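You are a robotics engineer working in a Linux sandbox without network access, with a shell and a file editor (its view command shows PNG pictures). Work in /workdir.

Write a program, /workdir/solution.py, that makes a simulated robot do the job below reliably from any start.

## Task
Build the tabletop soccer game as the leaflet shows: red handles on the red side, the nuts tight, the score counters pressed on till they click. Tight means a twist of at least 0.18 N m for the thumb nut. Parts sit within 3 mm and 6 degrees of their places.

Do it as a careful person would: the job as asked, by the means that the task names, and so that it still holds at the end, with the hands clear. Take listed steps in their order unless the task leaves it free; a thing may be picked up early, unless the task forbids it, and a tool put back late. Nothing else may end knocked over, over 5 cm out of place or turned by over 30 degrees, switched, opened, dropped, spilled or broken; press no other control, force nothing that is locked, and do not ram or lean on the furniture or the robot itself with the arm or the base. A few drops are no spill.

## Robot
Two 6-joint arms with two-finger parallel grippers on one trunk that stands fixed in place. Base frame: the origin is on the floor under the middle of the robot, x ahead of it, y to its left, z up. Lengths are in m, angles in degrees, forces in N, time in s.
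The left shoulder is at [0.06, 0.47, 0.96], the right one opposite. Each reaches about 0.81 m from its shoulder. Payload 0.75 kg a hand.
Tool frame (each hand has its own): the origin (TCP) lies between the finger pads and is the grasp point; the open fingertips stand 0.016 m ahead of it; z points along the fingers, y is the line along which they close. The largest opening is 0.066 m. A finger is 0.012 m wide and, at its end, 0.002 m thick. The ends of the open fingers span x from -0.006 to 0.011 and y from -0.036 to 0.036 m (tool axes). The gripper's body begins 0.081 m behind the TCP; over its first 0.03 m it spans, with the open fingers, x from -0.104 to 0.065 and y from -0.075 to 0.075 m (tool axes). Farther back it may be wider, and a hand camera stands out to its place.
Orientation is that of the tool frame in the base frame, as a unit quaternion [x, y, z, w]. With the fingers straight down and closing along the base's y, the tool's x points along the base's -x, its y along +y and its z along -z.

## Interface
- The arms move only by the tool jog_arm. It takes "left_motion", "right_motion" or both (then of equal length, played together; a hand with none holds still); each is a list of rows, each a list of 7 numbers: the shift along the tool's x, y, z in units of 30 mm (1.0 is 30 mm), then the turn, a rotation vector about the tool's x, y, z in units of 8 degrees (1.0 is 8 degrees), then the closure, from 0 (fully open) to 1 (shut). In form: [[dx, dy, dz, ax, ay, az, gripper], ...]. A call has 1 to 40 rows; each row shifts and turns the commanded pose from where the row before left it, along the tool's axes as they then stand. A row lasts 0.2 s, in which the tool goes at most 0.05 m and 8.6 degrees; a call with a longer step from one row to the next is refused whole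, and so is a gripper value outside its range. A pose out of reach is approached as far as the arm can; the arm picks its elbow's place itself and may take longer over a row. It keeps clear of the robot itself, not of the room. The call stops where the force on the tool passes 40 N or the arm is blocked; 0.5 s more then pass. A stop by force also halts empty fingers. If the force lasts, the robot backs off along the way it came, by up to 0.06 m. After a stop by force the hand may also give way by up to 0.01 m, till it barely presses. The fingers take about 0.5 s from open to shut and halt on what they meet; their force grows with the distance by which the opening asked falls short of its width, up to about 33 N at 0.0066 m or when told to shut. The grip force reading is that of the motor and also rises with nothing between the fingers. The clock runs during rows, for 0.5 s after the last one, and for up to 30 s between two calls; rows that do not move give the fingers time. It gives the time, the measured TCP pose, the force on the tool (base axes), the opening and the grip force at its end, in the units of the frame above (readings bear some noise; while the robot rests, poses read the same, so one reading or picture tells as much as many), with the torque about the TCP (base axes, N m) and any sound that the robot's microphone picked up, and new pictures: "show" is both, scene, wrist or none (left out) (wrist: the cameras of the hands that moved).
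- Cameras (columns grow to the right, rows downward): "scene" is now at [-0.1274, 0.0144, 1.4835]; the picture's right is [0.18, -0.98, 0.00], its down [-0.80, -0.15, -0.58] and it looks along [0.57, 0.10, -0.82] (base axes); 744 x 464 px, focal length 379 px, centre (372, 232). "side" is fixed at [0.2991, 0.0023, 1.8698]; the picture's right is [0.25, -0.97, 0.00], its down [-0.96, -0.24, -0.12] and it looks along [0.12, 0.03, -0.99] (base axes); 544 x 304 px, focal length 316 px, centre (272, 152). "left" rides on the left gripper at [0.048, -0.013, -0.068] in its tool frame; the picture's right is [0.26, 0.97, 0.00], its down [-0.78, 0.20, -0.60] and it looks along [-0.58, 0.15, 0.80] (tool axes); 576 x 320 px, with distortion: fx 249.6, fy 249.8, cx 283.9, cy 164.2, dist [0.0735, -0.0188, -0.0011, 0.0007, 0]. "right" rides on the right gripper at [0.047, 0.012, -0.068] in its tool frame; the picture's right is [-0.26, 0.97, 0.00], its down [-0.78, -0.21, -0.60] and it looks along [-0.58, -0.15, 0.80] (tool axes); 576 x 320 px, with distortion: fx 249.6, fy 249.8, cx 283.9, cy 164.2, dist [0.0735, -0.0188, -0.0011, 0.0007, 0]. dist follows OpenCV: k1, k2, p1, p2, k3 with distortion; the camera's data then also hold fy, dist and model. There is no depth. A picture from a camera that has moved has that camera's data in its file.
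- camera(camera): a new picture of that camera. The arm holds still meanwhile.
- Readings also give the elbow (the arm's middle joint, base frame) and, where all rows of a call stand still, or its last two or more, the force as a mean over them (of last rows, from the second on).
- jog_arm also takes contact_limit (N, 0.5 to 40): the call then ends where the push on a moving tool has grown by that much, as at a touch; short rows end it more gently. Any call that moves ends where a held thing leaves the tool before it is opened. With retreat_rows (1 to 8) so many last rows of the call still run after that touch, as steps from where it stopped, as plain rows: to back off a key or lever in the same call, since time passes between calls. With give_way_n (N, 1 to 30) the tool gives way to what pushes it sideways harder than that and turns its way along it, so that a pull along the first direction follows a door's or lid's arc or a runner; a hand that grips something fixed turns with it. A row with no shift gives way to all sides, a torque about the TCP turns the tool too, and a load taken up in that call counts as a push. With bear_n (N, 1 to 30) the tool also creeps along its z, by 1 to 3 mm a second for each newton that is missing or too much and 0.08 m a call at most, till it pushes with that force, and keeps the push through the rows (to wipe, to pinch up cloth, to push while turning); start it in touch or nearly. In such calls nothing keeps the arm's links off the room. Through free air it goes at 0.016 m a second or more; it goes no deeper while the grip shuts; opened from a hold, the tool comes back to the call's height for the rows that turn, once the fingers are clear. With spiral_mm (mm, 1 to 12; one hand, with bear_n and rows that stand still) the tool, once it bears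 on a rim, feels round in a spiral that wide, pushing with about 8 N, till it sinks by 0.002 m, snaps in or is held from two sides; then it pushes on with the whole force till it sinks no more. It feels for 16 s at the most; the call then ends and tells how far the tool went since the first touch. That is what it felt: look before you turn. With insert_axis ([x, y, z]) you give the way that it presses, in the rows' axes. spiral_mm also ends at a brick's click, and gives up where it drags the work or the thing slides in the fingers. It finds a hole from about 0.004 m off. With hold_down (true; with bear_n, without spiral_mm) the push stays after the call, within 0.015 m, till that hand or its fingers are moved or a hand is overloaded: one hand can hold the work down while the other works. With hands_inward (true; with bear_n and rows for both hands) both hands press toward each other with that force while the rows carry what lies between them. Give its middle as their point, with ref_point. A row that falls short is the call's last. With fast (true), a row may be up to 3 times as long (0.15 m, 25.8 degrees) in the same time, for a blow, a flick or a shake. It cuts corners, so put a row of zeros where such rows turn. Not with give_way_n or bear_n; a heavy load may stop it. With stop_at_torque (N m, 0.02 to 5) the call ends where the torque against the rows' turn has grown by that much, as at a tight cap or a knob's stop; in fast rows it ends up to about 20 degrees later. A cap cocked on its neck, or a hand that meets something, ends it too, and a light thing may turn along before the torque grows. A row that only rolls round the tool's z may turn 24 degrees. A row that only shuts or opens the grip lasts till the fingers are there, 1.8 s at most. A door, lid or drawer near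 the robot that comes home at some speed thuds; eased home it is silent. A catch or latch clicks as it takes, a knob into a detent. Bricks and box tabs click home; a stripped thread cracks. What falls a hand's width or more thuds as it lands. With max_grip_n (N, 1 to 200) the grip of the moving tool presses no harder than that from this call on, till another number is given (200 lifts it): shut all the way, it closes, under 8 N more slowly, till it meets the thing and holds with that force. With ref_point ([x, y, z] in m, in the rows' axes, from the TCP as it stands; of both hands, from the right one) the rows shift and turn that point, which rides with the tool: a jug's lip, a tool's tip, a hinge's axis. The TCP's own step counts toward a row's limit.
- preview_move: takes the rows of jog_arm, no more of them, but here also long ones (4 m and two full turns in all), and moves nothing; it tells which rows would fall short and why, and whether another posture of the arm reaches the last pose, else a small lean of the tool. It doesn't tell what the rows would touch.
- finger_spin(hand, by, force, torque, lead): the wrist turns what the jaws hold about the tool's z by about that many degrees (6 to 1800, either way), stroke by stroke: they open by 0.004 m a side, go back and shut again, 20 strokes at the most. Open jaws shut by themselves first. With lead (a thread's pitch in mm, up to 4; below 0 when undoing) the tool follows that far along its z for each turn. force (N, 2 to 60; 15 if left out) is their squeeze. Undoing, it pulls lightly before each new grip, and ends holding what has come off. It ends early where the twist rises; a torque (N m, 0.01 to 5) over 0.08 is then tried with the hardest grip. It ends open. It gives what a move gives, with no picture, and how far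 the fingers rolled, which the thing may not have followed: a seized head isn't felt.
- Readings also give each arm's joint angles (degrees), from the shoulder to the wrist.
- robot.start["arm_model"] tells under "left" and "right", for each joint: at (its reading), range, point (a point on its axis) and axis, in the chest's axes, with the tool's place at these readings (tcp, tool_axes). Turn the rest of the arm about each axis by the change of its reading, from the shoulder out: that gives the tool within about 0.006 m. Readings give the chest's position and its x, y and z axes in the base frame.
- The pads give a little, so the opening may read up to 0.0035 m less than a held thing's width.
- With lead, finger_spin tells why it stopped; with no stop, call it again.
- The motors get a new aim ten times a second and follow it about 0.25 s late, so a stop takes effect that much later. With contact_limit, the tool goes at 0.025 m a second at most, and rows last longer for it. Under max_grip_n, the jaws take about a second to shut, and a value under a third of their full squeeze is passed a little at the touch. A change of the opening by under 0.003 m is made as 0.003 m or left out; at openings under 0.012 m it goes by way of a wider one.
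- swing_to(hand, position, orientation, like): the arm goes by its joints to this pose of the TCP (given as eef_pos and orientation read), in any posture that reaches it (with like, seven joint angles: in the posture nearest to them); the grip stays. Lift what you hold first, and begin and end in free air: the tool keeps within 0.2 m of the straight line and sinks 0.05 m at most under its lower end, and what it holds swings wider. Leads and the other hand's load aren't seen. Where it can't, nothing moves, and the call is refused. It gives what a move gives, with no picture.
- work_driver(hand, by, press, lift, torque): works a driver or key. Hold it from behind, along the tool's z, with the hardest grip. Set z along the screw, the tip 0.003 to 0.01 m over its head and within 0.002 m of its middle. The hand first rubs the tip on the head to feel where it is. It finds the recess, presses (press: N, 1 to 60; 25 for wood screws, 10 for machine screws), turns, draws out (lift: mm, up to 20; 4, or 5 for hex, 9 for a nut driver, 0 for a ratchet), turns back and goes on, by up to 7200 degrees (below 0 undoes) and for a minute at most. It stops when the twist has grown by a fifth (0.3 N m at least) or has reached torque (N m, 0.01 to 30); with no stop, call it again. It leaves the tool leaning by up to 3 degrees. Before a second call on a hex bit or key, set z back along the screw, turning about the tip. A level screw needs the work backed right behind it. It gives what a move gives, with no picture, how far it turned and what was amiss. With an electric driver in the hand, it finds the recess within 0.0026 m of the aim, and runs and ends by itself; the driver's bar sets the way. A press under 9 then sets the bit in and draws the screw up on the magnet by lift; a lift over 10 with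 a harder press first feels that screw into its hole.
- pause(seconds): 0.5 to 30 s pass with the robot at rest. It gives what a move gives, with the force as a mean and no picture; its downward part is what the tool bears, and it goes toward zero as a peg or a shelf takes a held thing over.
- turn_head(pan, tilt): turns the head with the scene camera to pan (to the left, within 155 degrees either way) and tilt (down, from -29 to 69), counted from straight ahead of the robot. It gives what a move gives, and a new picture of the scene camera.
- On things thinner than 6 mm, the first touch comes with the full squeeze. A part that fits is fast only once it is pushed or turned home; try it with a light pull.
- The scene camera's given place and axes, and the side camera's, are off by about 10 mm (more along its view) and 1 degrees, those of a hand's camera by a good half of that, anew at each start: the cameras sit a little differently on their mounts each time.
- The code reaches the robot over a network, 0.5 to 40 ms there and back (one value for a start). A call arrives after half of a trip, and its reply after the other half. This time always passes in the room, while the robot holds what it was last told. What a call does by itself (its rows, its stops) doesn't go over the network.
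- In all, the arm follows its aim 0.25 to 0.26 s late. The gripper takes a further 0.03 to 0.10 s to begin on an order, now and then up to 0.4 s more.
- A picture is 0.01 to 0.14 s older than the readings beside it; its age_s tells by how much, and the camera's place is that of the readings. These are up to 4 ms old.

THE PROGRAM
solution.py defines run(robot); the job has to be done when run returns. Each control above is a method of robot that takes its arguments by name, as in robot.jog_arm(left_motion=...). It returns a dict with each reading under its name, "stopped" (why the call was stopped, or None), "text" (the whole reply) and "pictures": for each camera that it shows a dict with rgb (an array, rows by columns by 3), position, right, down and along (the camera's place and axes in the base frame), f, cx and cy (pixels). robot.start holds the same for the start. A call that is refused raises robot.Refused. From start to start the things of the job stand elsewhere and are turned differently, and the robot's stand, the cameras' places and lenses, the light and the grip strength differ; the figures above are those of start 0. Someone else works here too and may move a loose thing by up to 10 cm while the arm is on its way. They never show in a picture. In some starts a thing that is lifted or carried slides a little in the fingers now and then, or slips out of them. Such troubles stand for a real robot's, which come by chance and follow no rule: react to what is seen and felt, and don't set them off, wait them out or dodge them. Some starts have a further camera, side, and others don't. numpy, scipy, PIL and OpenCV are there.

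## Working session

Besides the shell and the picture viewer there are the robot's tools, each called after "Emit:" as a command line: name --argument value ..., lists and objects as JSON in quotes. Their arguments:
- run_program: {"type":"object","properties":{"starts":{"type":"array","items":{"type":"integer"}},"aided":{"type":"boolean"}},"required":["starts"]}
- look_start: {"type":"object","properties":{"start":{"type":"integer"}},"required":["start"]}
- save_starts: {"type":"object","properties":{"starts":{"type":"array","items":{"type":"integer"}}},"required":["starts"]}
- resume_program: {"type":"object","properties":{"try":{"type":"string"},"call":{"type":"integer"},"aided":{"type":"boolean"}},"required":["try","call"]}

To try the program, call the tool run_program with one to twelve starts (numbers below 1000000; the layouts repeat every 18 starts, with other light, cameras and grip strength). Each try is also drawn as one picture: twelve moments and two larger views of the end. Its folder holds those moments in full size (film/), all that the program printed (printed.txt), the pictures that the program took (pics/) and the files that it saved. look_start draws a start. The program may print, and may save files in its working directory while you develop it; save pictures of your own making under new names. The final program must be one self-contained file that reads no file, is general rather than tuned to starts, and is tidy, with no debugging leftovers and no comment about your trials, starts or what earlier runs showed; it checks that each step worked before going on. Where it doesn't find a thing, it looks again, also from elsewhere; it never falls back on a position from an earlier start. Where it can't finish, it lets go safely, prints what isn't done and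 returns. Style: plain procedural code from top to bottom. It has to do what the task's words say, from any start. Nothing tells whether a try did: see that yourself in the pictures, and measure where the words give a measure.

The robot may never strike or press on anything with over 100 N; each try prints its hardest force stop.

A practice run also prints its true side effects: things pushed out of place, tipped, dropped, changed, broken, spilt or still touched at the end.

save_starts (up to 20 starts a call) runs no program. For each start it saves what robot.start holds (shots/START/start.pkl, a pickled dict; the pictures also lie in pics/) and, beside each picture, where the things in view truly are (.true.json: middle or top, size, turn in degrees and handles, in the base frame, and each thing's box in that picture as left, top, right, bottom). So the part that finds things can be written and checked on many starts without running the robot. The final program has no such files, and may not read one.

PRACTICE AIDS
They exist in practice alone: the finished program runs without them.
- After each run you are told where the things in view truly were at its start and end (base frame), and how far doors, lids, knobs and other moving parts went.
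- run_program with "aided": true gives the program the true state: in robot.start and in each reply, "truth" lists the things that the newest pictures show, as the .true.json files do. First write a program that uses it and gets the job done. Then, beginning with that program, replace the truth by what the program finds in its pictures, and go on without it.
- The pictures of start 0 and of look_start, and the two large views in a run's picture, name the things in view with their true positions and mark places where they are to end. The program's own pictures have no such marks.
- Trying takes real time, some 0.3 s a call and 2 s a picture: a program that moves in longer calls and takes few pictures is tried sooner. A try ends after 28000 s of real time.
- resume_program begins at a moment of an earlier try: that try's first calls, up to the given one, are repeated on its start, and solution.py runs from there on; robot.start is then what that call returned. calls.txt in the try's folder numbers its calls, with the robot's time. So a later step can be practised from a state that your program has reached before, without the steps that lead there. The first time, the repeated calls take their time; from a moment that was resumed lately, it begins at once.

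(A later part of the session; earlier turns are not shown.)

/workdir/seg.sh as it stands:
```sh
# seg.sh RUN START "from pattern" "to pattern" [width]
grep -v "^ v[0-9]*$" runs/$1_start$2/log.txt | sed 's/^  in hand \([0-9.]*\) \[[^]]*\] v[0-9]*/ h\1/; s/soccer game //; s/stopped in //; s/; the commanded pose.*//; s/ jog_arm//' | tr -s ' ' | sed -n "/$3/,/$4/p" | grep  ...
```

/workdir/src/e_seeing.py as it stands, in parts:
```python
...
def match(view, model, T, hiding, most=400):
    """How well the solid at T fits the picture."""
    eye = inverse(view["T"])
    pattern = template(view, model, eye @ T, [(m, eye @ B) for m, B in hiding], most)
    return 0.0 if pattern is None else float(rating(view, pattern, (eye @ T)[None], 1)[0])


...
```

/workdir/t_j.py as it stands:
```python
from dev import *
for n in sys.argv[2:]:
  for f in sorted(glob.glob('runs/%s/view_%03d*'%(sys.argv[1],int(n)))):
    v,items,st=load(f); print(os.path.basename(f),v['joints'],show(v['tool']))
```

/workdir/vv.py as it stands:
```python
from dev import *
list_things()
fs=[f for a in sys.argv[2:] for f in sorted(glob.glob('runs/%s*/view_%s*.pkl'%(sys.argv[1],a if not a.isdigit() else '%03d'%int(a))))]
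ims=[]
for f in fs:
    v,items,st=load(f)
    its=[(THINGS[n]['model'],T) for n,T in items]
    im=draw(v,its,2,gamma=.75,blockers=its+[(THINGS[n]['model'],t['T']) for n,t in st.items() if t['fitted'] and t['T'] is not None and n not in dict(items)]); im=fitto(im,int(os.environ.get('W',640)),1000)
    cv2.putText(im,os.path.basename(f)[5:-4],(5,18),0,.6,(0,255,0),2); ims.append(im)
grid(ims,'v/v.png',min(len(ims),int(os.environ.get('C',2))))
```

```bash
cd /workdir; sh seg.sh 039 0 "checkpoint nut_1" "seating nut 2: across 33" 170; python t_j.py 039_start0 165 166 167 168 169 170 171; sed -n '990,1012p' runs/039_start0/calls.txt | cut -c1-200
```

```text
== checkpoint nut_1 call 975 clock 1864.9 cpu 285
look nut 2 1.59 (548.1 -150.4 749.4 yaw 112.4 tilt 1.6)
seating nut 2: across 90.3 above -71.5
plan nut 2 right 0.7 0.0 9 10 w27 (521.7 -65.4 820.0 yaw 43.5 tilt 0.0) True
 hover 1.57 [ 0. -0.4 -0.3 -1.2 0.3 0. ]
 down [-0.3 -0.7 -1.9 -0.1 0.2 -0.2] [0.7, 0.6, -1.1]
 shut 0.0256 [1.2, 0.7, 0.1]
 h1.61 box 1.61 [-0.4 -0.1 -0.2 -0.2 -0.1 0.4]
 h1.42 box 1.63 [0.3 0.4 0.2 0. 0. 0. ]
 feel 14.6/-1 drift [3.4 2.6]
 h1.62 box 1.53 [-0.4 -0. 0. 0. 0. -0. ]
 try [-0.1 -3.5] landed [ 30.7 -10. 0. ] bias [-23.7 0.9 29. ] [ 1.1 -2.1 0. ]
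 feel -5.0/0 -6.9/0 -5.5/2 drift [-3. -2.9]
 h1.59 box 1.44 [ 0.5 0.3 -0.4 0.2 -0.1 0. ]
 try [0. 0.] landed [-6.3 4.3 -9.2] bias [-23.7 0.9 29. ] [-1.1 0.8 -0.1]
 TRUE 1009 thumb nut [ 0.51 -0.09 0.85] -24.0 1 moved 105
 TRUE 1010 thumb nut [ 0.5 -0.09 0.85] -27.0 0 moved 4
 TRUE 1016 thumb nut [ 0.5 -0.09 0.84] -101.0 1 moved 4
 stroke 25 borne -0.03 -3 -4 -3 -6 -7 -4 -5 -4 | 0.0256 [-0.2 0.4 -1.9 -0.1 0.2 0.3]
 TRUE 1018 thumb nut [ 0.5 -0.09 0.84] -117.0 1 moved 5
 TRUE 1019 thumb nut [ 0.5 -0.09 0.76] -117.0 0 moved 44
 seen nut 2 1.47 (505.9 -94.6 751.4 yaw -97.5 tilt 4.2) [ -3. -2. -94.]
look nut 2 1.47 (505.9 -94.6 751.4 yaw -97.5 tilt 4.2)
 seen box 1.69 (480.1 77.8 739.8 yaw 73.9 tilt 0.1) [ 1. -0. 0.]
 seen nut 2 1.49 (507.0 -94.3 750.7 yaw -97.6 tilt 1.6) [ 1. 0. -1.]
look nut 2 1.49 (507.0 -94.3 750.7 yaw -97.6 tilt 1.6)
seating nut 2: across 33.8 above -69.1
view_165_box.pkl [ 37.95  62.55  19.05   9.05  92.94 -46.03] (523.0 -67.8 892.4 yaw -93.4 tilt 170.3)
view_166_hand_nut_2.pkl [ 38.23  62.36  24.59   8.55  88.07 -47.13] (522.9 -66.2 865.1 yaw -92.7 tilt 171.0)
view_167_box.pkl [ 38.23  62.36  24.59   8.55  88.07 -47.13] (522.9 -66.2 865.1 yaw -92.7 tilt 171.0)
view_168_hand_nut_2.pkl [ 38.12  64.71  17.52   7.94  90.42 -46.84] (532.1 -63.1 878.3 yaw -92.5 tilt 169.7)
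view_169_box.pkl [ 38.12  64.71  17.52   7.94  90.42 -46.84] (532.1 -63.1 878.3 yaw -92.5 tilt 169.7)
view_170_hand_nut_2.pkl [ 37.03  51.11  45.72   8.46  79.45 -49.37] (509.4 -93.8 868.5 yaw -92.8 tilt 171.9)
view_171_box.pkl [ 37.03  51.11  45.72   8.46  79.45 -49.37] (509.4 -93.8 868.5 yaw -92.8 tilt 171.9)
990 1902.2 s jog_arm
991 1902.9 s jog_arm
992 1905.7 s jog_arm
993 1907.2 s jog_arm
994 1908.8 s jog_arm
995 1910.3 s jog_arm
996 1911.3 s jog_arm
997 1912.1 s jog_arm
998 1913.9 s jog_arm
999 1915.4 s jog_arm
1000 1917.5 s jog_arm
1001 1919.1 s jog_arm
1002 1920.7 s jog_arm
1003 1922.3 s jog_arm
1004 1923.0 s jog_arm
1005 1923.8 s jog_arm
1006 1924.5 s jog_arm
1007 1925.2 s jog_arm
1008 1927.2 s jog_arm
1009 1928.0 s jog_arm
1010 1928.7 s jog_arm
1011 1929.4 s jog_arm
1012 1930.2 s jog_arm
```

```bash
cd /workdir; sh seg.sh 039 1 "checkpoint nut_3" "seating nut 2: across 48" 170;  sh seg.sh 039 6 "checkpoint nut_4" "across 270" 170 | head -150
```

```text
== checkpoint nut_3 call 842 clock 1571.4 cpu 249
look nut 2 1.54 (389.8 -284.4 745.7 yaw 142.3 tilt 1.4)
seating nut 2: across 241.1 above -75.2
plan nut 2 right 0.6 0.0 9 10 w27 (552.8 -106.8 820.0 yaw 30.0 tilt 0.0) True
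 hover 1.67 [-0.1 0.5 -0.3 1.8 -1. -0. ]
 down [ 0.8 -0.1 0.5 0.1 -0. 0.3] [-1.8, 0.1, -1.8]
 shut 0.0254 [-0.8, 0.3, -0.3]
 h1.51 box 1.29 [-1.7 -2. -0.4 0.1 -0.1 0.1]
 h1.63 box 1.49 [ 0.7 0.9 -0.1 -0. 0.1 0. ]
 feel 4.1/2 drift [1.2 1. ]
 h1.6 box 1.4 [ 0. -0.3 0.1 -0. -0.1 -0.1]
 try [1.2 3.3] landed [-6.5 8. 0. ] bias [ 5.6 -2. 8.3] [ 0.5 -0.6 -0. ]
 feel -0.8/2 -0.6/2 -0.3/2 drift [0.5 0.3]
 h1.58 box 1.31 [0. 0.1 0.1 0. 0. 0. ]
 try [0. 0.] landed [ 0.8 -0.5 -4.8] bias [ 5.6 -2. 8.3] [-0.2 -0.2 0.2]
 TRUE 875 thumb nut [ 0.54 -0.11 0.84] -73.0 1 moved 121
 stroke 27 borne 0.00 0 -4 -8 -5 -3 -4 -4 -2 -2 | 0.0254 [-0.1 1. -0.4 0.3 0.1 0.4]
 TRUE 886 thumb nut [ 0.5 -0.09 0.76] -75.0 180 moved 95
look nut 2 0.93 (549.2 -114.6 829.7 yaw 87.3 tilt 0.3)
look nut 2 0.84 (549.2 -114.6 829.7 yaw 87.3 tilt 0.3)
 forget nut 2 (549.2 -114.6 829.7 yaw 87.3 tilt 0.3)
 way round nut 2 1.46 1.34 False
look nut 2 1.34 (500.4 -103.6 763.0 yaw -90.2 tilt 90.8)
 seen box 1.38 (471.1 18.1 739.6 yaw -89.9 tilt 0.5) [ 0. 1. -0.]
 seen nut 2 1.48 (506.6 -93.1 760.9 yaw 142.5 tilt 178.3) [ 7. 3. -10.]
look nut 2 1.48 (506.6 -93.1 760.9 yaw 142.5 tilt 178.3)
seating nut 2: across 48.6 above -87.4
== checkpoint nut_4 call 1563 clock 2467.7 cpu 301
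look nut 1 1.55 (633.7 -16.7 749.1 yaw -22.5 tilt 1.7)
seating nut 1: across 206.4 above -72.3
plan nut 1 left inf inf 2 0 w27 (452.3 82.0 820.0 yaw -164.9 tilt 0.0) True
 slide [-0.03 -0.02 0. ] 0.9863541603643889
 feel 1.3/4 2.8/3 4.0/5 drift [3.3 1.6]
 seen nut 1 1.62 (634.7 -15.2 748.5 yaw -97.6 tilt 2.8) [27. 16. -1.]
look nut 1 1.62 (634.7 -15.2 748.5 yaw -97.6 tilt 2.8)
 seen nut 1 1.62 (633.2 -16.6 750.7 yaw -97.6 tilt 0.5) [-2. -1. 2.]
look nut 1 1.62 (633.2 -16.6 750.7 yaw -97.6 tilt 0.5)
 seen box 1.28 (373.0 206.4 740.4 yaw -90.0 tilt 0.4) [ 2. -1. 0.]
look box 1.28 (373.0 206.4 740.4 yaw -90.0 tilt 0.4)
seating nut 1: across 203.7 above -68.5
plan nut 1 right 9.9 3.9 51 50 w27 (454.0 152.4 820.0 yaw -135.0 tilt 0.0) False
 hover 1.63 [ 0.4 -0.7 1.3 -0.6 1.2 -0. ]
 down [-0.4 -0.3 -0.8 0.1 -0. -0.1] [7.4, 7.7, -2.7]
 shut 0.0258 [5.0, 4.9, 0.8]
 h1.47 feel 1.6/2 -0.2/3 -0.5/2 -1.2/3 -1.4/2 -0.3/4 1.1/5 2.5/7 drift [-0.5 -0.9]
 set down 5.3
 TRUE 1613 thumb nut [0.45 0.15 0.83] -168.0 0 moved 20
look nut 1 1.58 (454.2 151.8 820.0 yaw -134.9 tilt 3.6)
 seen box 1.26 (372.4 207.0 740.1 yaw -89.8 tilt 0.7) [-0. 0. 0.]
look box 1.26 (372.4 207.0 740.1 yaw -89.8 tilt 0.7)
seating nut 1: across 69.7 above 0.6
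plan nut 1 left 0.0 0.0 1 0 w27 (453.9 82.3 820.0 yaw -164.8 tilt 0.0) True
 hover 1.53 [ 0.5 -0.7 -0.7 -1.8 -0.5 -0. ]
 down [ 1.9 -1.3 3.9 -0.1 -0.4 -0.1] [3.7, -2.3, 0.3]
 shut 0.0253 [2.4, -1.0, 0.3]
 h1.37 box 1.31 [-1.4 1.5 -0.8 0.4 0.1 -0.3]
 h1.37 box 1.22 [ 0.5 -0. 0.1 0.1 0. -0. ]
 feel 2.5/2 3.7/2 4.7/2 drift [ 1.2 -0.7]
 h1.49 box 1.2 [ 0.2 0.4 0.4 0.1 0. -0.1]
 try [-2. 2.9] landed [-2.7 2.2 0. ] bias [0.8 0.6 1.6] [2. 1.5 0. ]
 feel 3.9/-0 4.1/1 drift [ 0.1 -0.7]
 h1.36 box 1.24 [-0.2 -0.4 -0.1 0. -0. 0.1]
 try [0. 0.] landed [-1. 0.1 0. ] bias [1.8 1.3 3.5] [-0.2 -0.1 -0. ]
 feel 4.7/2 drift [ 0.7 -0.7]
 h1.38 box 1.23 [-0.1 0.1 -1.1 0.1 0.3 -0.2]
 try [0.2 0. ] landed [-2.1 -1.3 0. ] bias [3.5 2.5 6.9] [-0.1 -0.2 0.5]
 feel 1.8/1 1.7/1 1.6/1 drift [0. 0.3]
 h1.38 box 1.18 [ 0. 0.1 -0.1 -0. 0. -0. ]
 try [0. 0.] landed [ 0.3 0.2 -3.2] bias [3.5 2.5 6.9] [ 0.1 -0.7 0.1]
 TRUE 1670 thumb nut [0.45 0.08 0.84] 3.0 2 moved 53
 TRUE 1683 thumb nut [0.45 0.08 0.83] -164.0 0 moved 5
 TRUE 1686 top rail [0.29 0.2 0.81] 90.0 0 moved 4
 TRUE 1692 blue goal [0.37 0.06 0.79] 90.0 0 moved 5
 stroke 80 borne 0.00 -1 -6 1 -1 1 -4 -1 -5 -1 -3 -8 0 -1 2 0 -1 1 2 3 4 4 6 | 0.0253 [-1.3 2.1 -2.3 0.8 0.4 0.2]
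 TRUE 1693 box [0.37 0.2 0.79] -90.0 0 moved 4
look nut 1 1.53 (453.4 80.6 824.6 yaw 109.9 tilt 2.0)
 seen box 1.31 (368.8 206.0 738.3 yaw -89.5 tilt 2.4) [-5. -3. 0.]
seating nut 1: across 6.3 above 5.2
plan nut 1 left 0.0 0.0 2 0 w27 (451.0 81.8 820.0 yaw -164.5 tilt 0.0) True
 hover 1.68 [ 1.1 -1. -2.7 -0.7 -2.5 0.1]
 down [ 0. 0.1 2.5 -0.1 0. 0.1] [4.2, -3.8, -0.3]
 shut 0.0258 [3.4, -3.9, 1.1]
 TRUE 1708 box [0.37 0.21 0.79] -91.0 2 moved 6
 TRUE 1708 blue striker rod [0.39 0.24 0.79] 89.0 13 moved 5
 TRUE 1708 red striker rod [0.35 0.17 0.79] -91.0 13 moved 7
 TRUE 1708 blue keeper rod [0.39 0.11 0.79] 89.0 13 moved 9
 TRUE 1708 top rail [0.29 0.21 0.82] 89.0 2 moved 5
 TRUE 1708 blue goal [0.37 0.06 0.8 ] 89.0 2 moved 9
 TRUE 1708 top rail [0.45 0.21 0.82] 89.0 178 moved 7
 TRUE 1708 thumb nut [0.45 0.33 0.83] 43.0 2 moved 5
 TRUE 1709 box [0.38 0.2 0.78] -88.0 0 moved 4
 TRUE 1709 red keeper rod [0.35 0.3 0.79] -88.0 11 moved 4
 TRUE 1709 red striker rod [0.36 0.17 0.79] -88.0 7 moved 11
 TRUE 1709 blue keeper rod [0.4 0.11 0.79] 93.0 11 moved 6
 TRUE 1709 red goal [0.38 0.35 0.79] -88.0 0 moved 6
 TRUE 1709 top rail [0.3 0.2 0.81] 92.0 0 moved 12
 TRUE 1709 blue goal [0.39 0.06 0.79] 92.0 0 moved 15
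 TRUE 1709 top rail [0.46 0.2 0.81] 92.0 180 moved 11
 TRUE 1709 thumb nut [0.46 0.33 0.83] 46.0 0 moved 5
 TRUE 1709 thumb nut [0.3 0.32 0.83] 129.0 0 moved 9
 h1.35 box 1.04 [14. -0.5 -1. 0.4 0.2 2.2]
 TRUE 1712 thumb nut [0.31 0.07 0.83] 122.0 0 moved 20
 h1.28 box 1.29 [-0.8 0.2 -0.1 0.1 -0. -0.1]
 feel 2.8/1 2.5/1 3.0/2 4.4/3 drift [-0.1 0.4]
 h1.38 box 1.16 [ 0.7 -0.1 -0.1 0.1 0. 0. ]
 try [-2.3 2.6] landed [-4.2 0.6 0. ] bias [0.9 0.8 2.4] [ 0.7 0.2 -0.1]
 feel 0.4/0 0.3/0 1.1/3 2.3/5 drift [ 1.3 -1.3]
 h1.49 box 1.19 [-1.6 -0.3 -1.7 0.2 0.2 -0. ]
 try [0. 0.] landed [2.2 4.5 0. ] bias [1.4 1.2 3.7] [ 1.8 -0.7 0. ]
 feel 1.0/2 0.3/2 1.4/1 2.4/1 drift [0.4 0.3]
 h1.61 box 1.18 [-0.4 0.1 -0.3 0.1 0. 0.1]
 try [0. 0.] landed [-1. 0.1 -1.6] bias [1.4 1.2 3.7] [ 1.2 0.1 -0.4]
 feel 1.5/0 1.6/2 2.6/2 3.6/3 drift [ 1. -0.4]
 h1.57 box 1.28 [ 0.7 -0.1 -0.2 0.1 0. -0.4]
 try [0.2 0. ] landed [-1.2 0.5 -0.5] bias [1.4 1.2 3.7] [ 0.1 -0.2 0.5]
 feel 3.5/3 4.1/6 drift [ 1.1 -0.7]
 h1.53 box 1.23 [ 0.6 0.1 -0.2 0.1 0. -0.3]
 try [0.2 0. ] landed [0.2 0.8 0. ] bias [1.9 1.6 5. ] [-1.1 -0.7 0.3]
 feel 0.6/4 1.7/10 drift [ 1.1 -0.8]
 h1.5 box 1.22 [-0.5 -0.5 -0.2 0.1 0.1 0.5]
 try [ 0. -0.2] landed [ 0.4 -0.6 0. ] bias [2.1 1.8 5.6] [ 0.3 -0.1 -0.6]
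 feel 1.9/9 3.0/11 drift [ 0.6 -0.4]
 h1.43 box 1.25 [ 0.3 0.5 0.3 0.6 0.4 -0.5]
 try [0. 0.] landed [-1.9 -0.8 0. ] bias [2.6 2.3 6.9] [1.2 0.1 0.4]
 feel 0.7/8 1.9/6 3.1/6 drift [-0.3 0.2]
 h1.42 box 1.33 [ 0.5 0.3 -0.1 0. 0. -0.2]
 try [0.2 0.2] landed [ 0.4 -1.5 0. ] bias [2.8 2.5 7.6] [ 0.2 -0. -0.1]
 feel 1.1/9 2.7/6 4.2/8 drift [-0.6 0.7]
 h1.44 box 1.36 [-0.3 -0.3 0. -0. 0. 0.2]
 try [0.2 0.2] landed [-1.3 -1.2 -0.4] bias [2.8 2.5 7.6] [ 0.2 0.2 -0.6]
 feel 0.8/8 2.3/12 drift [ 0.6 -0.3]
 h1.41 box 1.32 [-0.2 0.2 0.1 -0. 0. -0.1]
 try [0.2 0.2] landed [ 0.7 1.3 -0.9] bias [2.8 2.5 7.6] [ 1.3 1. -0.3]
 feel 1.1/4 2.4/6 3.6/6 drift [ 0.2 -1.2]
 h1.43 box 1.32 [ 0.3 -0.2 -0. 0. 0. 0.1]
 try [0.2 0. ] landed [ 1.6 0.1 -0.3] bias [2.8 2.5 7.6] [ 0.5 0.1 -0.1]
 feel 0.4/2 1.4/8 2.9/6 drift [0. 0.]
 h1.46 box 1.33 [ 0.4 -0.2 1.1 -0.3 0. 0.1]
 try [0. 0.2] landed [-0.1 -0.3 -1.6] bias [2.8 2.5 7.6] [-1. -1. 0.4]
 feel -1.6/3 -0.3/5 1.1/5 2.3/6 drift [-0.9 0.4]
 h1.4 box 1.37 [-0.2 0.1 0. -0. 0. -0.1]
 try [0.2 0.2] landed [-0.6 -0.8 -2.1] bias [2.8 2.5 7.6] [-0.2 0.4 0.3]
 TRUE 1833 thumb nut [0.47 0.08 0.84] -83.0 3 moved 17
 stroke 23 borne -0.03 -9 -4 -3 -5 -1 -2 -1 -4 | 0.0253 [ 2.5 -2.1 1.2 -0.1 0.2 0.3]
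 TRUE 1842 thumb nut [0.47 0.07 0.84] -169.0 2 moved 6
 TRUE 1843 thumb nut [0.49 0.12 0.75] 31.0 90 moved 82
 [1843] ['heard: thud']
nut 1: the arm was stopped: a row fell short
look nut 1 0.92 (470.7 79.5 828.0 yaw 112.2 tilt 1.8)
 seen box 1.2 (382.8 203.8 738.2 yaw -87.7 tilt 1.1) [ 0. -1. 1.]
look nut 1 0.92 (470.7 79.5 828.0 yaw 112.2 tilt 1.8)
 forget nut 1 (470.7 79.5 828.0 yaw 112.2 tilt 1.8)
look nut 1 1.02 (430.1 289.9 754.9 yaw 8.1 tilt 50.7)
 way round nut 1 1.45 1.35 True
 seen nut 1 1.45 (388.2 302.0 808.7 yaw 97.3 tilt 36.5) [-48. 16. 55.]
look nut 1 1.45 (388.2 302.0 808.7 yaw 97.3 tilt 36.5)
look nut 1 0.79 (388.2 302.0 808.7 yaw 97.3 tilt 36.5)
 forget nut 1 (388.2 302.0 808.7 yaw 97.3 tilt 36.5)
 seen nut 1 1.57 (372.3 64.8 756.7 yaw -86.1 tilt 96.9) 
look nut 1 0.92 (372.3 64.8 756.7 yaw -86.1 tilt 96.9)
 seen nut 1 1.35 (444.3 130.0 756.7 yaw -1.0 tilt 74.3) [79. 58. 3.]
look nut 1 1.35 (444.3 130.0 756.7 yaw -1.0 tilt 74.3)
look nut 1 1.07 (444.3 130.0 756.7 yaw -1.0 tilt 74.3)
 forget nut 1 (444.3 130.0 756.7 yaw -1.0 tilt 74.3)
 way round nut 1 1.24 1.23 True
 seen board 1.44 (486.9 -142.0 741.1 yaw 89.6 tilt 0.2) [-4. 3. 3.]
nut 1: it isn't to be seen
look nut 1 1.13 (435.7 87.5 760.9 yaw 89.8 tilt 79.7)
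look nut 1 1.32 (435.7 87.5 760.9 yaw 89.8 tilt 79.7)
 forget nut 1 (435.7 87.5 760.9 yaw 89.8 tilt 79.7)
 seen board 1.46 (487.0 -141.8 741.1 yaw 89.6 tilt 0.2) [-3. 5. 1.]
 seen nut 1 1.31 (381.3 65.3 759.1 yaw -84.8 tilt 97.0) 
look nut 1 0.95 (381.3 65.3 759.1 yaw -84.8 tilt 97.0)
look nut 1 0.9 (381.3 65.3 759.1 yaw -84.8 tilt 97.0)
 forget nut 1 (381.3 65.3 759.1 yaw -84.8 tilt 97.0)
 way round nut 1 1.24 1.19 True
 seen rack 1.33 (519.6 526.8 740.6 yaw -84.9 tilt 0.1) [5. 0. 1.]
```

```bash
cd /workdir; cat > st_feel.py <<'E'
import re,sys,glob,numpy as np
for f in sorted(glob.glob('runs/%s_start*/log.txt'%sys.argv[1])):
    free={'left':[],'right':[]}; stop={'left':[],'right':[]}; first={'left':[],'right':[]}; hand='left'
    for l in open(f):
        m=re.match(r'plan .*?(left|right)',l)
        if m: hand=m.group(1)
        if ' feel ' in l:
            t=np.array([[float(a),float(b)] for a,b in re.findall(r'(-?[\d.]+)/(-?[\d.]+)',l)])
            for k in range(1,len(t)):
                if abs(t[k,0]-t[k-1,0])<0.4: free[hand].append(t[k])
            if t[-1,0]>1.4: stop[hand].append(t[-1])
    for h in free:
        a=np.array(free[h]); b=np.array(stop[h])
        if len(a): print(f[9:-8],h[0],'free lag',np.percentile(a[:,0],[5,50,95]).round(1),'force',np.percentile(a[:,1],[5,50,80,95,100]).round(0),len(a),'| stop force',np.percentile(b[:,1],[0,10,50,90]).round(0),len(b))
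E
python st_feel.py 039
```

```text
start0 l free lag [-4.8  1.6  2.7] force [1. 2. 5. 8. 9.] 28 | stop force [ 2.  4.  8. 12.] 28
start0 r free lag [-1.1  0.8  2.7] force [2. 2. 4. 4. 4.] 18 | stop force [-1.  3.  8. 12.] 16
start1 l free lag [-1.8  1.9  2.2] force [1. 2. 2. 4. 4.] 9 | stop force [ 1.  1.  5. 11.] 4
start1 r free lag [-1.2  0.8  1.2] force [1. 2. 2. 4. 4.] 14 | stop force [ 2.  3.  7. 10.] 7
start11 l free lag [-1.5 -0.3  1.3] force [ 2.  3.  3.  4. 11.] 53 | stop force [ 2.  4. 10. 15.] 14
start11 r free lag [-0.8  0.   1.3] force [2. 3. 3. 6. 6.] 19 | stop force [ 4.  7.  8. 12.] 12
start12 l free lag [-1.   1.1  2.1] force [2. 2. 3. 6. 9.] 19 | stop force [ 8.  9. 12. 14.] 7
start12 r free lag [-1.2  1.   1.9] force [2. 2. 4. 6. 6.] 33 | stop force [ 3.  7. 10. 13.] 67
start13 l free lag [-2.4  1.1  3. ] force [2. 2. 3. 4. 4.] 17 | stop force [2. 3. 6. 9.] 7
start13 r free lag [-0.8  0.3  2.5] force [ 1.  2.  3.  6. 12.] 22 | stop force [ 2.  4.  8. 13.] 15
start15 l free lag [-1.2  0.7  1.6] force [2. 2. 3. 5. 7.] 19 | stop force [ 8.  8. 10. 11.] 4
start15 r free lag [0.2 1.4 2.8] force [1. 3. 3. 5. 8.] 30 | stop force [ 1.  3.  7. 13.] 20
start16 l free lag [-1.2  1.2  1.8] force [2. 2. 3. 6. 7.] 17 | stop force [11. 11. 12. 16.] 4
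start16 r free lag [-0.3  0.6  1.5] force [2. 3. 4. 4. 5.] 13 | stop force [ 2.  3.  8. 14.] 15
start17 l free lag [-1.1  0.1  1.5] force [1. 2. 3. 4. 8.] 27 | stop force [ 8.  9. 12. 13.] 7
start17 r free lag [0.2 1.6 2.7] force [2. 2. 3. 5. 7.] 31 | stop force [1. 2. 6. 8.] 21
start2 l free lag [-0.1  0.4  2.3] force [1. 2. 3. 5. 6.] 19 | stop force [ 3.  4.  8. 13.] 11
start2 r free lag [-0.6  0.9  2.6] force [2. 3. 3. 5. 7.] 15 | stop force [ 3.  5.  9. 12.] 19
start6 l free lag [-0.8  0.4  1.9] force [1. 3. 4. 7. 8.] 37 | stop force [ 1.  1.  6. 14.] 24
start6 r free lag [-2.5  0.9  1.9] force [2. 2. 3. 3. 4.] 13 | stop force [3. 4. 7. 9.] 10
start8 l free lag [-1.3 -0.6  0.3] force [1. 2. 3. 3. 4.] 14 | stop force [ 2.  3.  8. 13.] 2
start8 r free lag [-0.8  0.9  1.4] force [2. 3. 3. 4. 5.] 11 | stop force [2. 2. 5. 8.] 15
start9 l free lag [-1.6 -0.1  1.8] force [2. 3. 5. 8. 9.] 16 | stop force [ 3.  6. 10. 13.] 12
start9 r free lag [-2.5  0.2  2.2] force [2. 2. 3. 3. 4.] 21 | stop force [ 2.  3.  7. 10.] 21
```

```bash
cd /workdir; grep -h " feel " runs/039_start{6,17,15}/log.txt | sed 's/.*feel//' | cut -c1-90 | head -150 | column -c 200
```

```text
bash: column: command not found
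```

```bash
cd /workdir; grep -h " feel " runs/039_start{17,15}/log.txt | sed 's/.*feel//; s/drift//' | tr -s ' ' | cut -c1-90 | head -100
```

```text
 0.8/2 1.8/4 2.0/2 2.8/2 [ 1. -0.]
 3.4/3 1.9/2 0.2/2 2.4/2 2.7/4 2.2/3 3.9/4 4.5/4 [0.4 0.2]
 1.2/1 2.1/3 2.1/2 3.5/6 [1.1 0.4]
 -0.1/3 -0.7/2 -0.6/2 -0.3/2 0.7/2 0.5/3 [ 0.7 -0. ]
 -0.1/3 -0.2/3 0.0/2 0.4/2 -1.3/2 -0.4/3 1.5/8 4.2/12 [ 0.2 -0. ]
 0.5/2 0.3/2 0.1/1 -0.5/3 0.5/2 0.0/2 -0.2/2 [0.2 0.3]
 -1.2/2 -0.9/1 -1.1/2 -1.0/2 -1.2/2 -0.8/1 -0.6/3 [-0.1 -0.3]
 -0.2/2 0.1/2 0.2/2 0.4/2 -0.5/1 -0.7/2 0.0/1 [ 0.8 -1. ]
 1.0/2 0.2/2 0.5/2 0.9/2 1.2/2 1.4/4 0.6/1 [0.5 0.1]
 1.7/2 1.4/2 1.1/2 1.1/2 0.8/2 -0.8/1 [-0.2 0.3]
 1.1/3 1.1/2 1.1/2 0.6/2 2.6/8 5.4/8 [1.6 1.8]
 2.5/2 2.6/2 2.2/2 3.1/2 3.6/2 3.0/2 [1.3 0.1]
 2.3/2 1.6/2 1.8/2 2.0/2 2.2/2 3.3/3 1.8/1 [2.1 0.6]
 1.7/3 1.6/2 1.5/2 1.7/3 1.6/3 2.3/2 4.0/5 [0.9 0.6]
 0.4/2 0.1/2 0.5/2 1.8/10 [0.7 0.9]
 -0.1/2 -0.2/7 1.2/9 [ 0.2 -0.1]
 1.4/2 0.8/3 2.2/6 3.5/6 [-0.4 1.1]
 1.8/2 2.7/5 4.3/6 [-0.4 0.9]
 3.5/3 3.7/3 [1.4 1.2]
 1.9/1 2.4/2 3.7/4 [0.3 1.1]
 2.2/2 2.0/3 2.9/2 3.9/4 [0. 1.1]
 1.2/1 1.5/2 2.6/2 [-0.3 1.1]
 1.9/2 2.0/1 1.4/2 2.6/2 4.0/5 [0.7 1.2]
 1.7/8 3.1/14 [-0.2 -0. ]
 0.4/2 -0.9/3 -0.3/4 0.2/7 1.5/12 [-0.4 -0. ]
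 -0.8/2 -0.2/3 -0.7/3 0.6/4 1.8/8 [-0.1 0.4]
 -1.9/1 -0.9/3 0.4/5 1.8/6 3.1/6 [0.8 0.1]
 0.5/3 -0.1/4 0.5/9 1.9/13 [ 1. -0.7]
 0.8/2 1.3/10 2.2/13 [ 0.1 -0.2]
 1.4/3 1.6/3 1.5/4 1.5/8 [ 1. -0.1]
 0.7/2 0.2/3 0.2/2 0.4/3 1.7/8 3.0/8 [0.2 0.4]
 0.9/2 0.6/6 2.0/9 [0.3 0.1]
 1.3/2 0.6/4 0.8/3 0.8/3 [0.7 1.1]
 1.4/3 1.6/3 1.6/4 2.8/6 [0.7 0.7]
 -1.7/2 -1.1/3 0.3/5 1.8/6 3.4/7 [-0.2 -0.5]
 1.3/2 0.0/4 1.2/10 2.6/10 [ 0.4 -0.3]
 1.1/3 0.8/3 0.7/3 0.7/3 [ 0.8 -0.6]
 1.0/2 -0.1/2 0.8/2 1.1/2 0.5/1 [ 0.6 -0.6]
 0.8/3 1.3/3 1.0/2 1.2/2 1.5/4 1.3/2 2.7/8 5.5/16 [0.6 0.2]
 1.5/2 1.6/1 1.6/3 0.2/1 1.2/2 1.4/3 2.6/5 [0.7 0. ]
 1.9/2 1.1/2 0.9/2 1.1/4 0.7/2 0.6/2 [ 0.4 -0. ]
 1.3/3 1.9/3 1.3/3 1.6/2 0.8/2 1.3/4 1.6/4 2.9/10 [-0.3 -0.1]
 -1.2/1 -1.1/2 -0.2/2 0.5/2 0.3/2 -0.6/2 0.3/2 -0.3/2 [-0.9 0.3]
 -1.5/2 -2.5/1 -1.5/2 -0.6/2 -0.3/1 0.6/2 1.4/2 [0.1 0.8]
 -1.5/1 -1.6/2 -0.8/1 -0.7/2 -0.9/2 -1.3/2 -0.2/2 [-0.6 0.6]
 -0.3/2 -0.5/2 -0.1/2 0.9/2 1.0/2 1.0/2 -1.0/2 [-0.9 0.4]
 2.8/2 -0.4/2 0.8/2 2.2/2 3.6/4 [2.5 1.6]
 1.4/2 0.2/3 0.7/2 0.5/2 0.2/3 [-0.5 0.2]
 0.7/2 1.0/3 1.0/3 0.9/3 2.7/8 5.6/16 [0.8 1.5]
 -1.5/0 -1.0/1 -0.4/1 -2.1/2 -0.8/3 [-1.2 0.7]
 0.2/3 1.1/2 0.4/3 1.1/3 1.8/6 4.3/9 [0.1 0.9]
 0.5/2 0.7/3 1.5/7 2.8/13 [0.9 0.4]
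 1.1/2 0.4/1 0.4/8 1.4/12 [-0.3 0.8]
 -0.4/1 -0.0/4 1.4/8 2.9/8 [ 0.5 -0. ]
 0.6/7 1.7/10 [0.6 0.3]
 2.4/13 [1.3 0.4]
 1.0/4 2.1/5 3.2/7 [0.6 0.6]
 0.8/6 -0.6/5 0.7/6 [-0.5 0.2]
 1.8/2 1.6/2 1.9/3 3.4/4 [0.7 0.9]
 -2.4/2 -1.4/9 -0.0/8 1.3/8 2.8/9 [-0.3 1. ]
 1.9/2 2.3/-1 3.4/-0 4.3/1 [1.6 0. ]
 3.0/3 3.4/2 2.4/2 2.0/3 2.3/5 3.6/7 [0.1 0. ]
 1.5/4 1.3/1 2.1/2 [ 0.1 -0.3]
 -3.1/0 -2.4/1 -0.9/2 0.5/3 2.0/4 3.5/5 [1.8 0.2]
 0.4/4 0.6/7 1.9/11 [-0.4 0.3]
 0.0/5 1.1/6 2.3/8 [-0.2 0.2]
 0.7/2 -0.5/0 0.5/2 1.4/3 2.8/3 [1.9 0.5]
 1.8/3 1.9/2 1.6/3 1.4/2 2.3/7 [ 0.7 -0.9]
 1.1/2 1.5/3 2.1/6 0.1/3 [ 0. -0.5]
 -0.0/3 0.1/2 0.2/4 0.7/8 2.1/12 [ 2. -2.2]
 2.9/2 3.2/2 0.4/3 1.6/2 1.4/3 2.5/3 3.9/3 [ 1.6 -0.5]
 1.2/3 1.3/3 1.0/5 2.3/9 [ 0.8 -0.3]
 0.4/3 0.8/4 1.0/2 0.7/2 [-0.7 1.5]
```

```bash
cd /workdir; grep -n "checkpoint blue_striker" -A48 runs/039_start8/log.txt | tr -s ' ' | cut -c1-150 | head -70
```

```text
281:== checkpoint blue_striker_rod call 449 clock 1014.5 cpu 224
282-look rail 1 1.56 (527.9 -401.4 760.0 yaw -3.0 tilt 6.6)
283- v102
284-seating rail 1: across 558.7 above -55.6
285-plan rail 1 right 0.2 0.1 13 15 w20 (463.1 36.5 808.0 yaw -88.7 tilt 0.0) True
286- hover 1.57 [-3.9 -0.1 -2.6 1.5 -2.6 0.5]
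287- v103
288- down [ 0.7 0.2 0.8 -0.2 -0.2 -0.1] [-1.5, -1.6, -0.5]
289- shut 0.0195 [1.2, 0.8, 0.3]
290- in hand 1.5 [-2.5 -0.6 2.1 -0.2 -1.2 0.3] v104 box 0.69 [-1.3 0.4 0.2 0.1 0. 0. ]
291- v105
292-rail 1: the box isn't where it was
293- in hand 1.71 [ 0.5 0.7 -1.3 -0.7 0. 0.1] v106 feel 2.1/0 3.4/2 drift [1.3 0.5]
294- set down 8.8
295- TRUE 476 top rail [ 0.6 -0.03 0.75] -120.0 0 moved 341
296- seen rail 1 1.39 (606.0 -4.3 733.4 yaw 61.2 tilt 4.2) [ 7. 11. -7.]
297-look rail 1 1.39 (606.0 -4.3 733.4 yaw 61.2 tilt 4.2)
298- seen box 1.54 (381.0 34.2 740.3 yaw 91.1 tilt 0.2) [-1. -1. 0.]
299- v107
300-seating rail 1: across 213.6 above -82.1
301-plan rail 1 right 1.4 1.1 12 15 w20 (461.9 35.8 808.0 yaw -88.9 tilt 0.0) True
302- hover 1.61 [ 0.8 2.1 2.1 2. -0.4 -0.2]
303- v108
304- down [-0. -1.8 0.5 -0.1 -0.1 -0.1] [-2.8, -0.6, -0.4]
305- shut 0.0187 [-5.9, -4.4, 0.3]
306- in hand 1.45 [-4.2 -0.1 1.3 -0.5 -1.1 0.1] v109 box 0.59 [-0.2 0.2 -0.4 -0.1 -0. 0.2]
307- v110
308-rail 1: the box isn't where it was
309- in hand 1.58 [ 0.3 0.5 -1.5 -0.3 -0.2 0. ] v111 feel -1.1/1 -2.2/2 -0.8/4 0.6/6 2.0/8 drift [0.5 0.5]
310- set down 3.4
311- TRUE 510 top rail [ 0.59 -0.04 0.75] -120.0 0 moved 20
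312- seen rail 1 1.3 (596.4 -19.3 732.6 yaw -119.2 tilt 4.4) [-1. -3. -8.]
313-look rail 1 1.3 (596.4 -19.3 732.6 yaw -119.2 tilt 4.4)
314- seen box 1.54 (381.1 33.8 740.1 yaw 91.2 tilt 0.1) [ 0. -0. 0.]
315- forget nut 1 (453.0 -170.2 747.6 yaw 127.6 tilt 1.2)
316- v112
317-seating rail 1: across 210.2 above -84.4
318-plan rail 1 right 0.2 0.1 11 15 w20 (462.1 35.5 808.0 yaw -88.8 tilt 0.0) True
319- hover 1.62 [ 0.1 1.9 2.5 3.3 -0.2 -0.1]
320- v113
321- down [-0. 0.7 0.9 0.2 0.1 -0. ] [7.1, 4.5, -0.5]
322- shut 0.0191 [4.7, 2.9, 0.3]
323- in hand 1.37 [-1.4 -1.1 0. 0.1 -0.4 0.5] v114 box 0.59 [ 0.1 0.4 0.1 0.1 0. -0.4]
324- v115
325-rail 1: the box isn't where it was
326- in hand 1.56 [-0.6 0.7 -1.4 -0.2 -0.3 -0.2] v116 feel 0.2/2 1.0/2 -0.9/2 0.3/3 1.5/2 2.7/6 drift [1.3 0.8]
327- set down 4.1
328- seen rail 1 1.34 (596.1 -20.5 733.7 yaw 61.1 tilt 4.8) [-2. -5. -6.]
329-look rail 1 1.34 (596.1 -20.5 733.7 yaw 61.1 tilt 4.8)
```

```bash
cd /workdir; W=800 python vv.py 039_start8 104 105 110 107; grep -h " box [0-9]" runs/039_start*/log.txt | sed 's/.* box //' | awk '{print $1}' | sort -n | awk '{a[NR]=$1} END{for(i=1;i<=40;i++) printf "%s ", a[i]; print ""; print NR, a[int(NR*.05)], a[int(NR*.5)]}'
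```

```text
0.29 0.59 0.59 0.6 0.66 0.69 0.77 0.77 0.77 0.8 0.8 0.8 0.81 0.81 1.03 1.04 1.09 1.09 1.13 1.13 1.13 1.14 1.14 1.15 1.15 1.15 1.15 1.16 1.16 1.16 1.18 1.18 1.18 1.18 1.18 1.19 1.19 1.19 1.2 1.2 
1404 1.24 1.52
```

View /workdir/v/v.png

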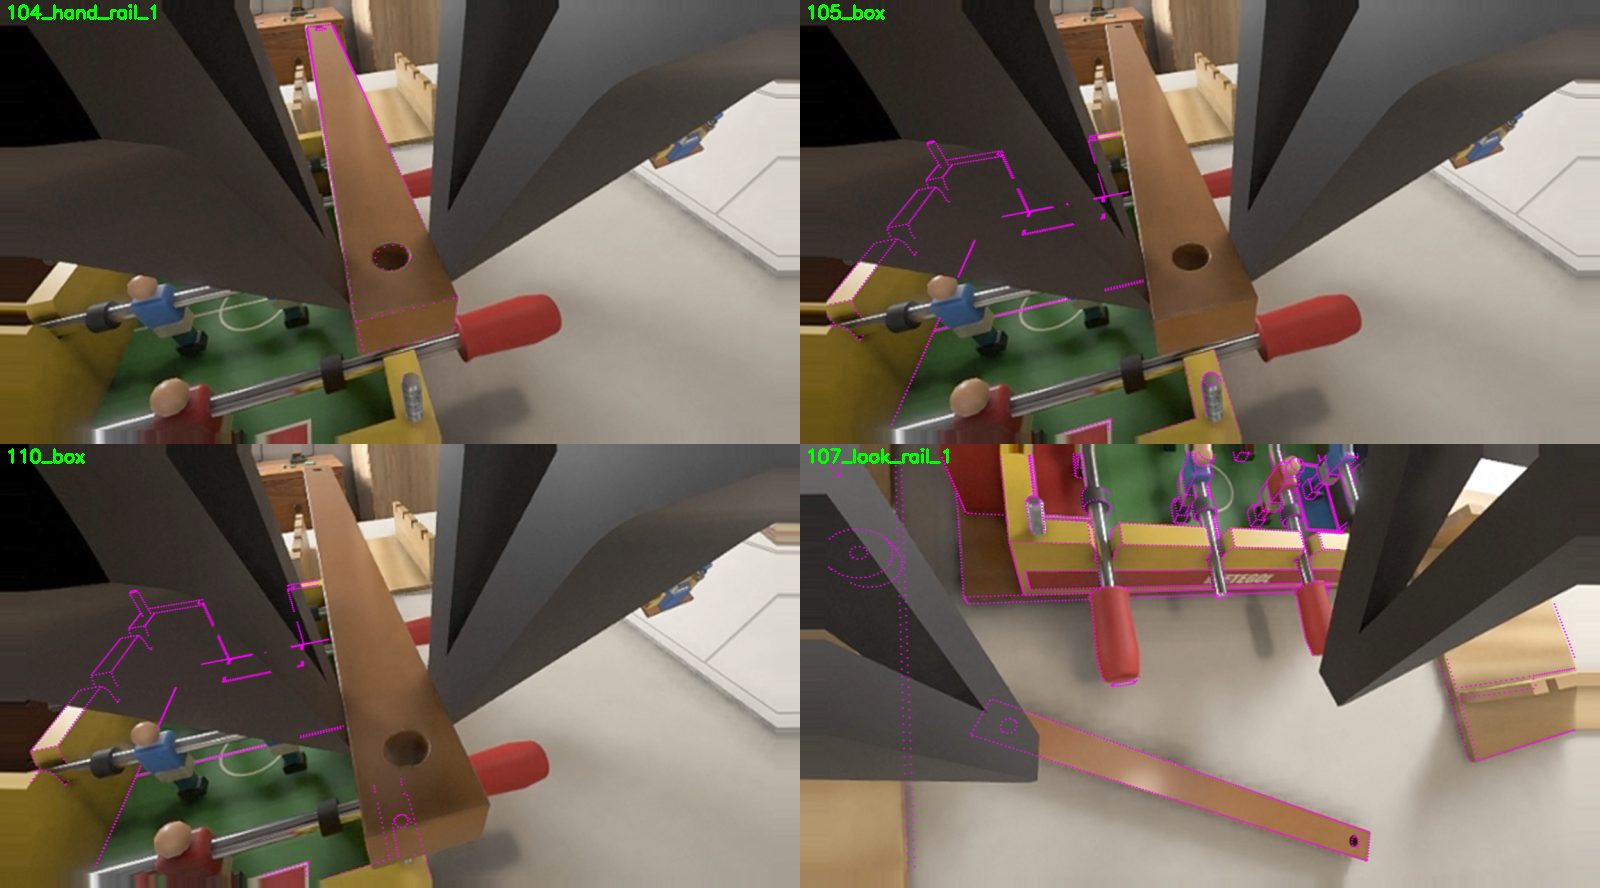

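```bash
cd /workdir; sh seg.sh 039 11 "checkpoint blue_counter" "ZZZ" 150 | head -40; sh seg.sh 039 11 "checkpoint cal" "checkpoint box" 150 | grep -E "counter|drag|box"; ls runs/039_start11/film
```

```text
== checkpoint blue_counter call 2134 clock 3508.5 cpu 418
look red counter 1.42 (389.0 -167.5 757.4 yaw -69.6 tilt 100.2)
seating red counter: across 370.1 above -81.4
plan red counter left inf inf 100 0 w60 (379.8 189.6 814.0 yaw 88.9 tilt 0.0) True
 slide [0.03 0. 0. ] 2.258322693173941
 feel 1.0/3 0.5/2 1.0/3 0.8/2 1.1/2 0.1/3 -0.3/5 1.1/11 drift [-1.1 -0.5]
 seen red counter 1.29 (389.0 -161.3 749.9 yaw -55.5 tilt 97.4) [-30. 6. -7.]
look red counter 1.29 (389.0 -161.3 749.9 yaw -55.5 tilt 97.4)
 seen red counter 1.36 (388.7 -164.0 756.4 yaw -65.4 tilt 99.4) [-0. -3. 6.]
look red counter 1.36 (388.7 -164.0 756.4 yaw -65.4 tilt 99.4)
 seen box 1.33 (376.7 45.3 739.9 yaw -91.0 tilt 0.2) [-0. -0. -0.]
look box 1.33 (376.7 45.3 739.9 yaw -91.0 tilt 0.2)
seating red counter: across 366.8 above -81.2
plan red counter left inf inf 99 0 w60 (379.1 189.3 814.0 yaw 89.0 tilt 0.0) True
 slide [0.03 0. 0. ] 3.087606373571266
 feel 0.3/2 0.3/2 -0.4/2 -0.3/2 -0.4/3 -0.3/3 -0.3/1 1.0/8 drift [-0.1 0.7]
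 TRUE 2174 red score counter [ 0.37 -0.16 0.76] 113.0 97 moved 5
 seen red counter 1.19 (388.2 -159.7 755.6 yaw -59.5 tilt 102.2) [-31. 2. -1.]
look red counter 1.19 (388.2 -159.7 755.6 yaw -59.5 tilt 102.2)
 seen box 1.3 (377.8 46.6 739.3 yaw -91.4 tilt 0.3) [ 1. 1. -1.]
 seen red counter 1.23 (387.5 -160.7 756.6 yaw -63.5 tilt 98.4) [-1. -1. 2.]
look red counter 1.23 (387.5 -160.7 756.6 yaw -63.5 tilt 98.4)
seating red counter: across 365.9 above -82.7
plan red counter left inf inf 98 0 w60 (380.7 190.6 814.0 yaw 88.7 tilt 0.0) True
 slide [-0.03 0.01 0. ] 20.0
 feel -1.3/3 -2.0/4 -1.0/2 -0.9/3 -1.1/4 -1.2/3 -0.1/7 1.4/12 drift [0.4 0.4]
 TRUE 2195 red score counter [ 0.37 -0.16 0.75] 116.0 97 moved 6
 seen red counter 1.31 (384.5 -156.5 754.5 yaw -63.8 tilt 96.5) [ 23. -11. -2.]
look red counter 1.31 (384.5 -156.5 754.5 yaw -63.8 tilt 96.5)
 seen box 1.35 (377.8 45.6 739.3 yaw -91.3 tilt 0.2) [ 0. -1. -1.]
 seen red counter 1.33 (384.5 -155.7 754.2 yaw -57.8 tilt 97.7) [ 0. 1. -1.]
look red counter 1.33 (384.5 -155.7 754.2 yaw -57.8 tilt 97.7)
seating red counter: across 361.5 above -81.0
plan red counter left inf inf 98 0 w60 (380.3 189.9 814.0 yaw 88.7 tilt 0.0) True
 slide [ 0.02 -0.03 0. ] 0.875309581864973
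 feel -0.5/3 -1.4/2 -1.8/3 -1.5/4 -0.3/6 1.1/11 drift [-0.7 -0.4]
 seen red counter 1.35 (385.9 -156.8 757.1 yaw -62.0 tilt 99.2) [-14. 25. 3.]
look red counter 1.35 (385.9 -156.8 757.1 yaw -62.0 tilt 99.2)
 seen red counter 1.32 (386.0 -156.8 755.7 yaw -64.1 tilt 97.2) [ 0. 0. -1.]
look red counter 1.32 (386.0 -156.8 755.7 yaw -64.1 tilt 97.2)
 seen box 1.54 (466.5 38.2 740.2 yaw -175.0 tilt 0.0) [ 1. -0. 0.]
 seen blue counter 1.23 (375.5 -260.8 755.3 yaw -55.2 tilt 91.7) [-0. 3. 0.]
 seen red counter 1.17 (386.4 -167.9 754.9 yaw -55.2 tilt 99.0) [-9. 4. 8.]
look red counter 1.17 (386.4 -167.9 754.9 yaw -55.2 tilt 99.0)
look box 1.53 (466.1 38.9 740.2 yaw -174.8 tilt 0.5)
drag to (382.0 50.0 740.0 yaw -90.0 tilt 0.0) 31 reach 0.564
 TRUE 107 box [0.47 0.03 0.78] -173.0 0 moved 4
 TRUE 108 box [0.48 0.03 0.79] -169.0 0 moved 4
 TRUE 109 box [0.48 0.03 0.79] -167.0 0 moved 4
 TRUE 110 box [0.49 0.03 0.79] -164.0 0 moved 5
 TRUE 111 box [0.49 0.03 0.78] -162.0 0 moved 5
 TRUE 113 box [0.5 0.03 0.79] -156.0 0 moved 7
 TRUE 115 box [0.5 0.03 0.79] -151.0 0 moved 5
 TRUE 123 box [0.5 0.03 0.79] -128.0 0 moved 4
 TRUE 124 box [0.49 0.04 0.78] -126.0 0 moved 4
 TRUE 125 box [0.49 0.04 0.79] -123.0 0 moved 4
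 TRUE 127 box [0.48 0.04 0.79] -118.0 0 moved 6
 TRUE 128 box [0.47 0.04 0.79] -115.0 0 moved 5
 TRUE 129 box [0.46 0.04 0.78] -112.0 0 moved 7
 TRUE 130 box [0.45 0.04 0.79] -108.0 0 moved 9
 TRUE 131 box [0.44 0.04 0.78] -105.0 0 moved 10
 TRUE 132 box [0.43 0.04 0.78] -103.0 0 moved 10
 TRUE 133 box [0.42 0.04 0.79] -100.0 0 moved 10
 TRUE 134 box [0.41 0.04 0.79] -97.0 0 moved 13
 TRUE 135 box [0.4 0.04 0.79] -94.0 0 moved 12
 TRUE 136 box [0.39 0.04 0.79] -91.0 0 moved 13
 seen box 1.36 (381.0 46.9 739.9 yaw -90.7 tilt 0.2) [-1. -3. -0.]
look box 1.36 (381.0 46.9 739.9 yaw -90.7 tilt 0.2)
== checkpoint box call 148 clock 417.7 cpu 98
00_0s.png
01_90s.png
02_219s.png
03_439s.png
04_834s.png
05_1147s.png
06_1552s.png
07_2122s.png
08_2671s.png
09_3119s.png
10_3644s.png
11_4078s.png
```

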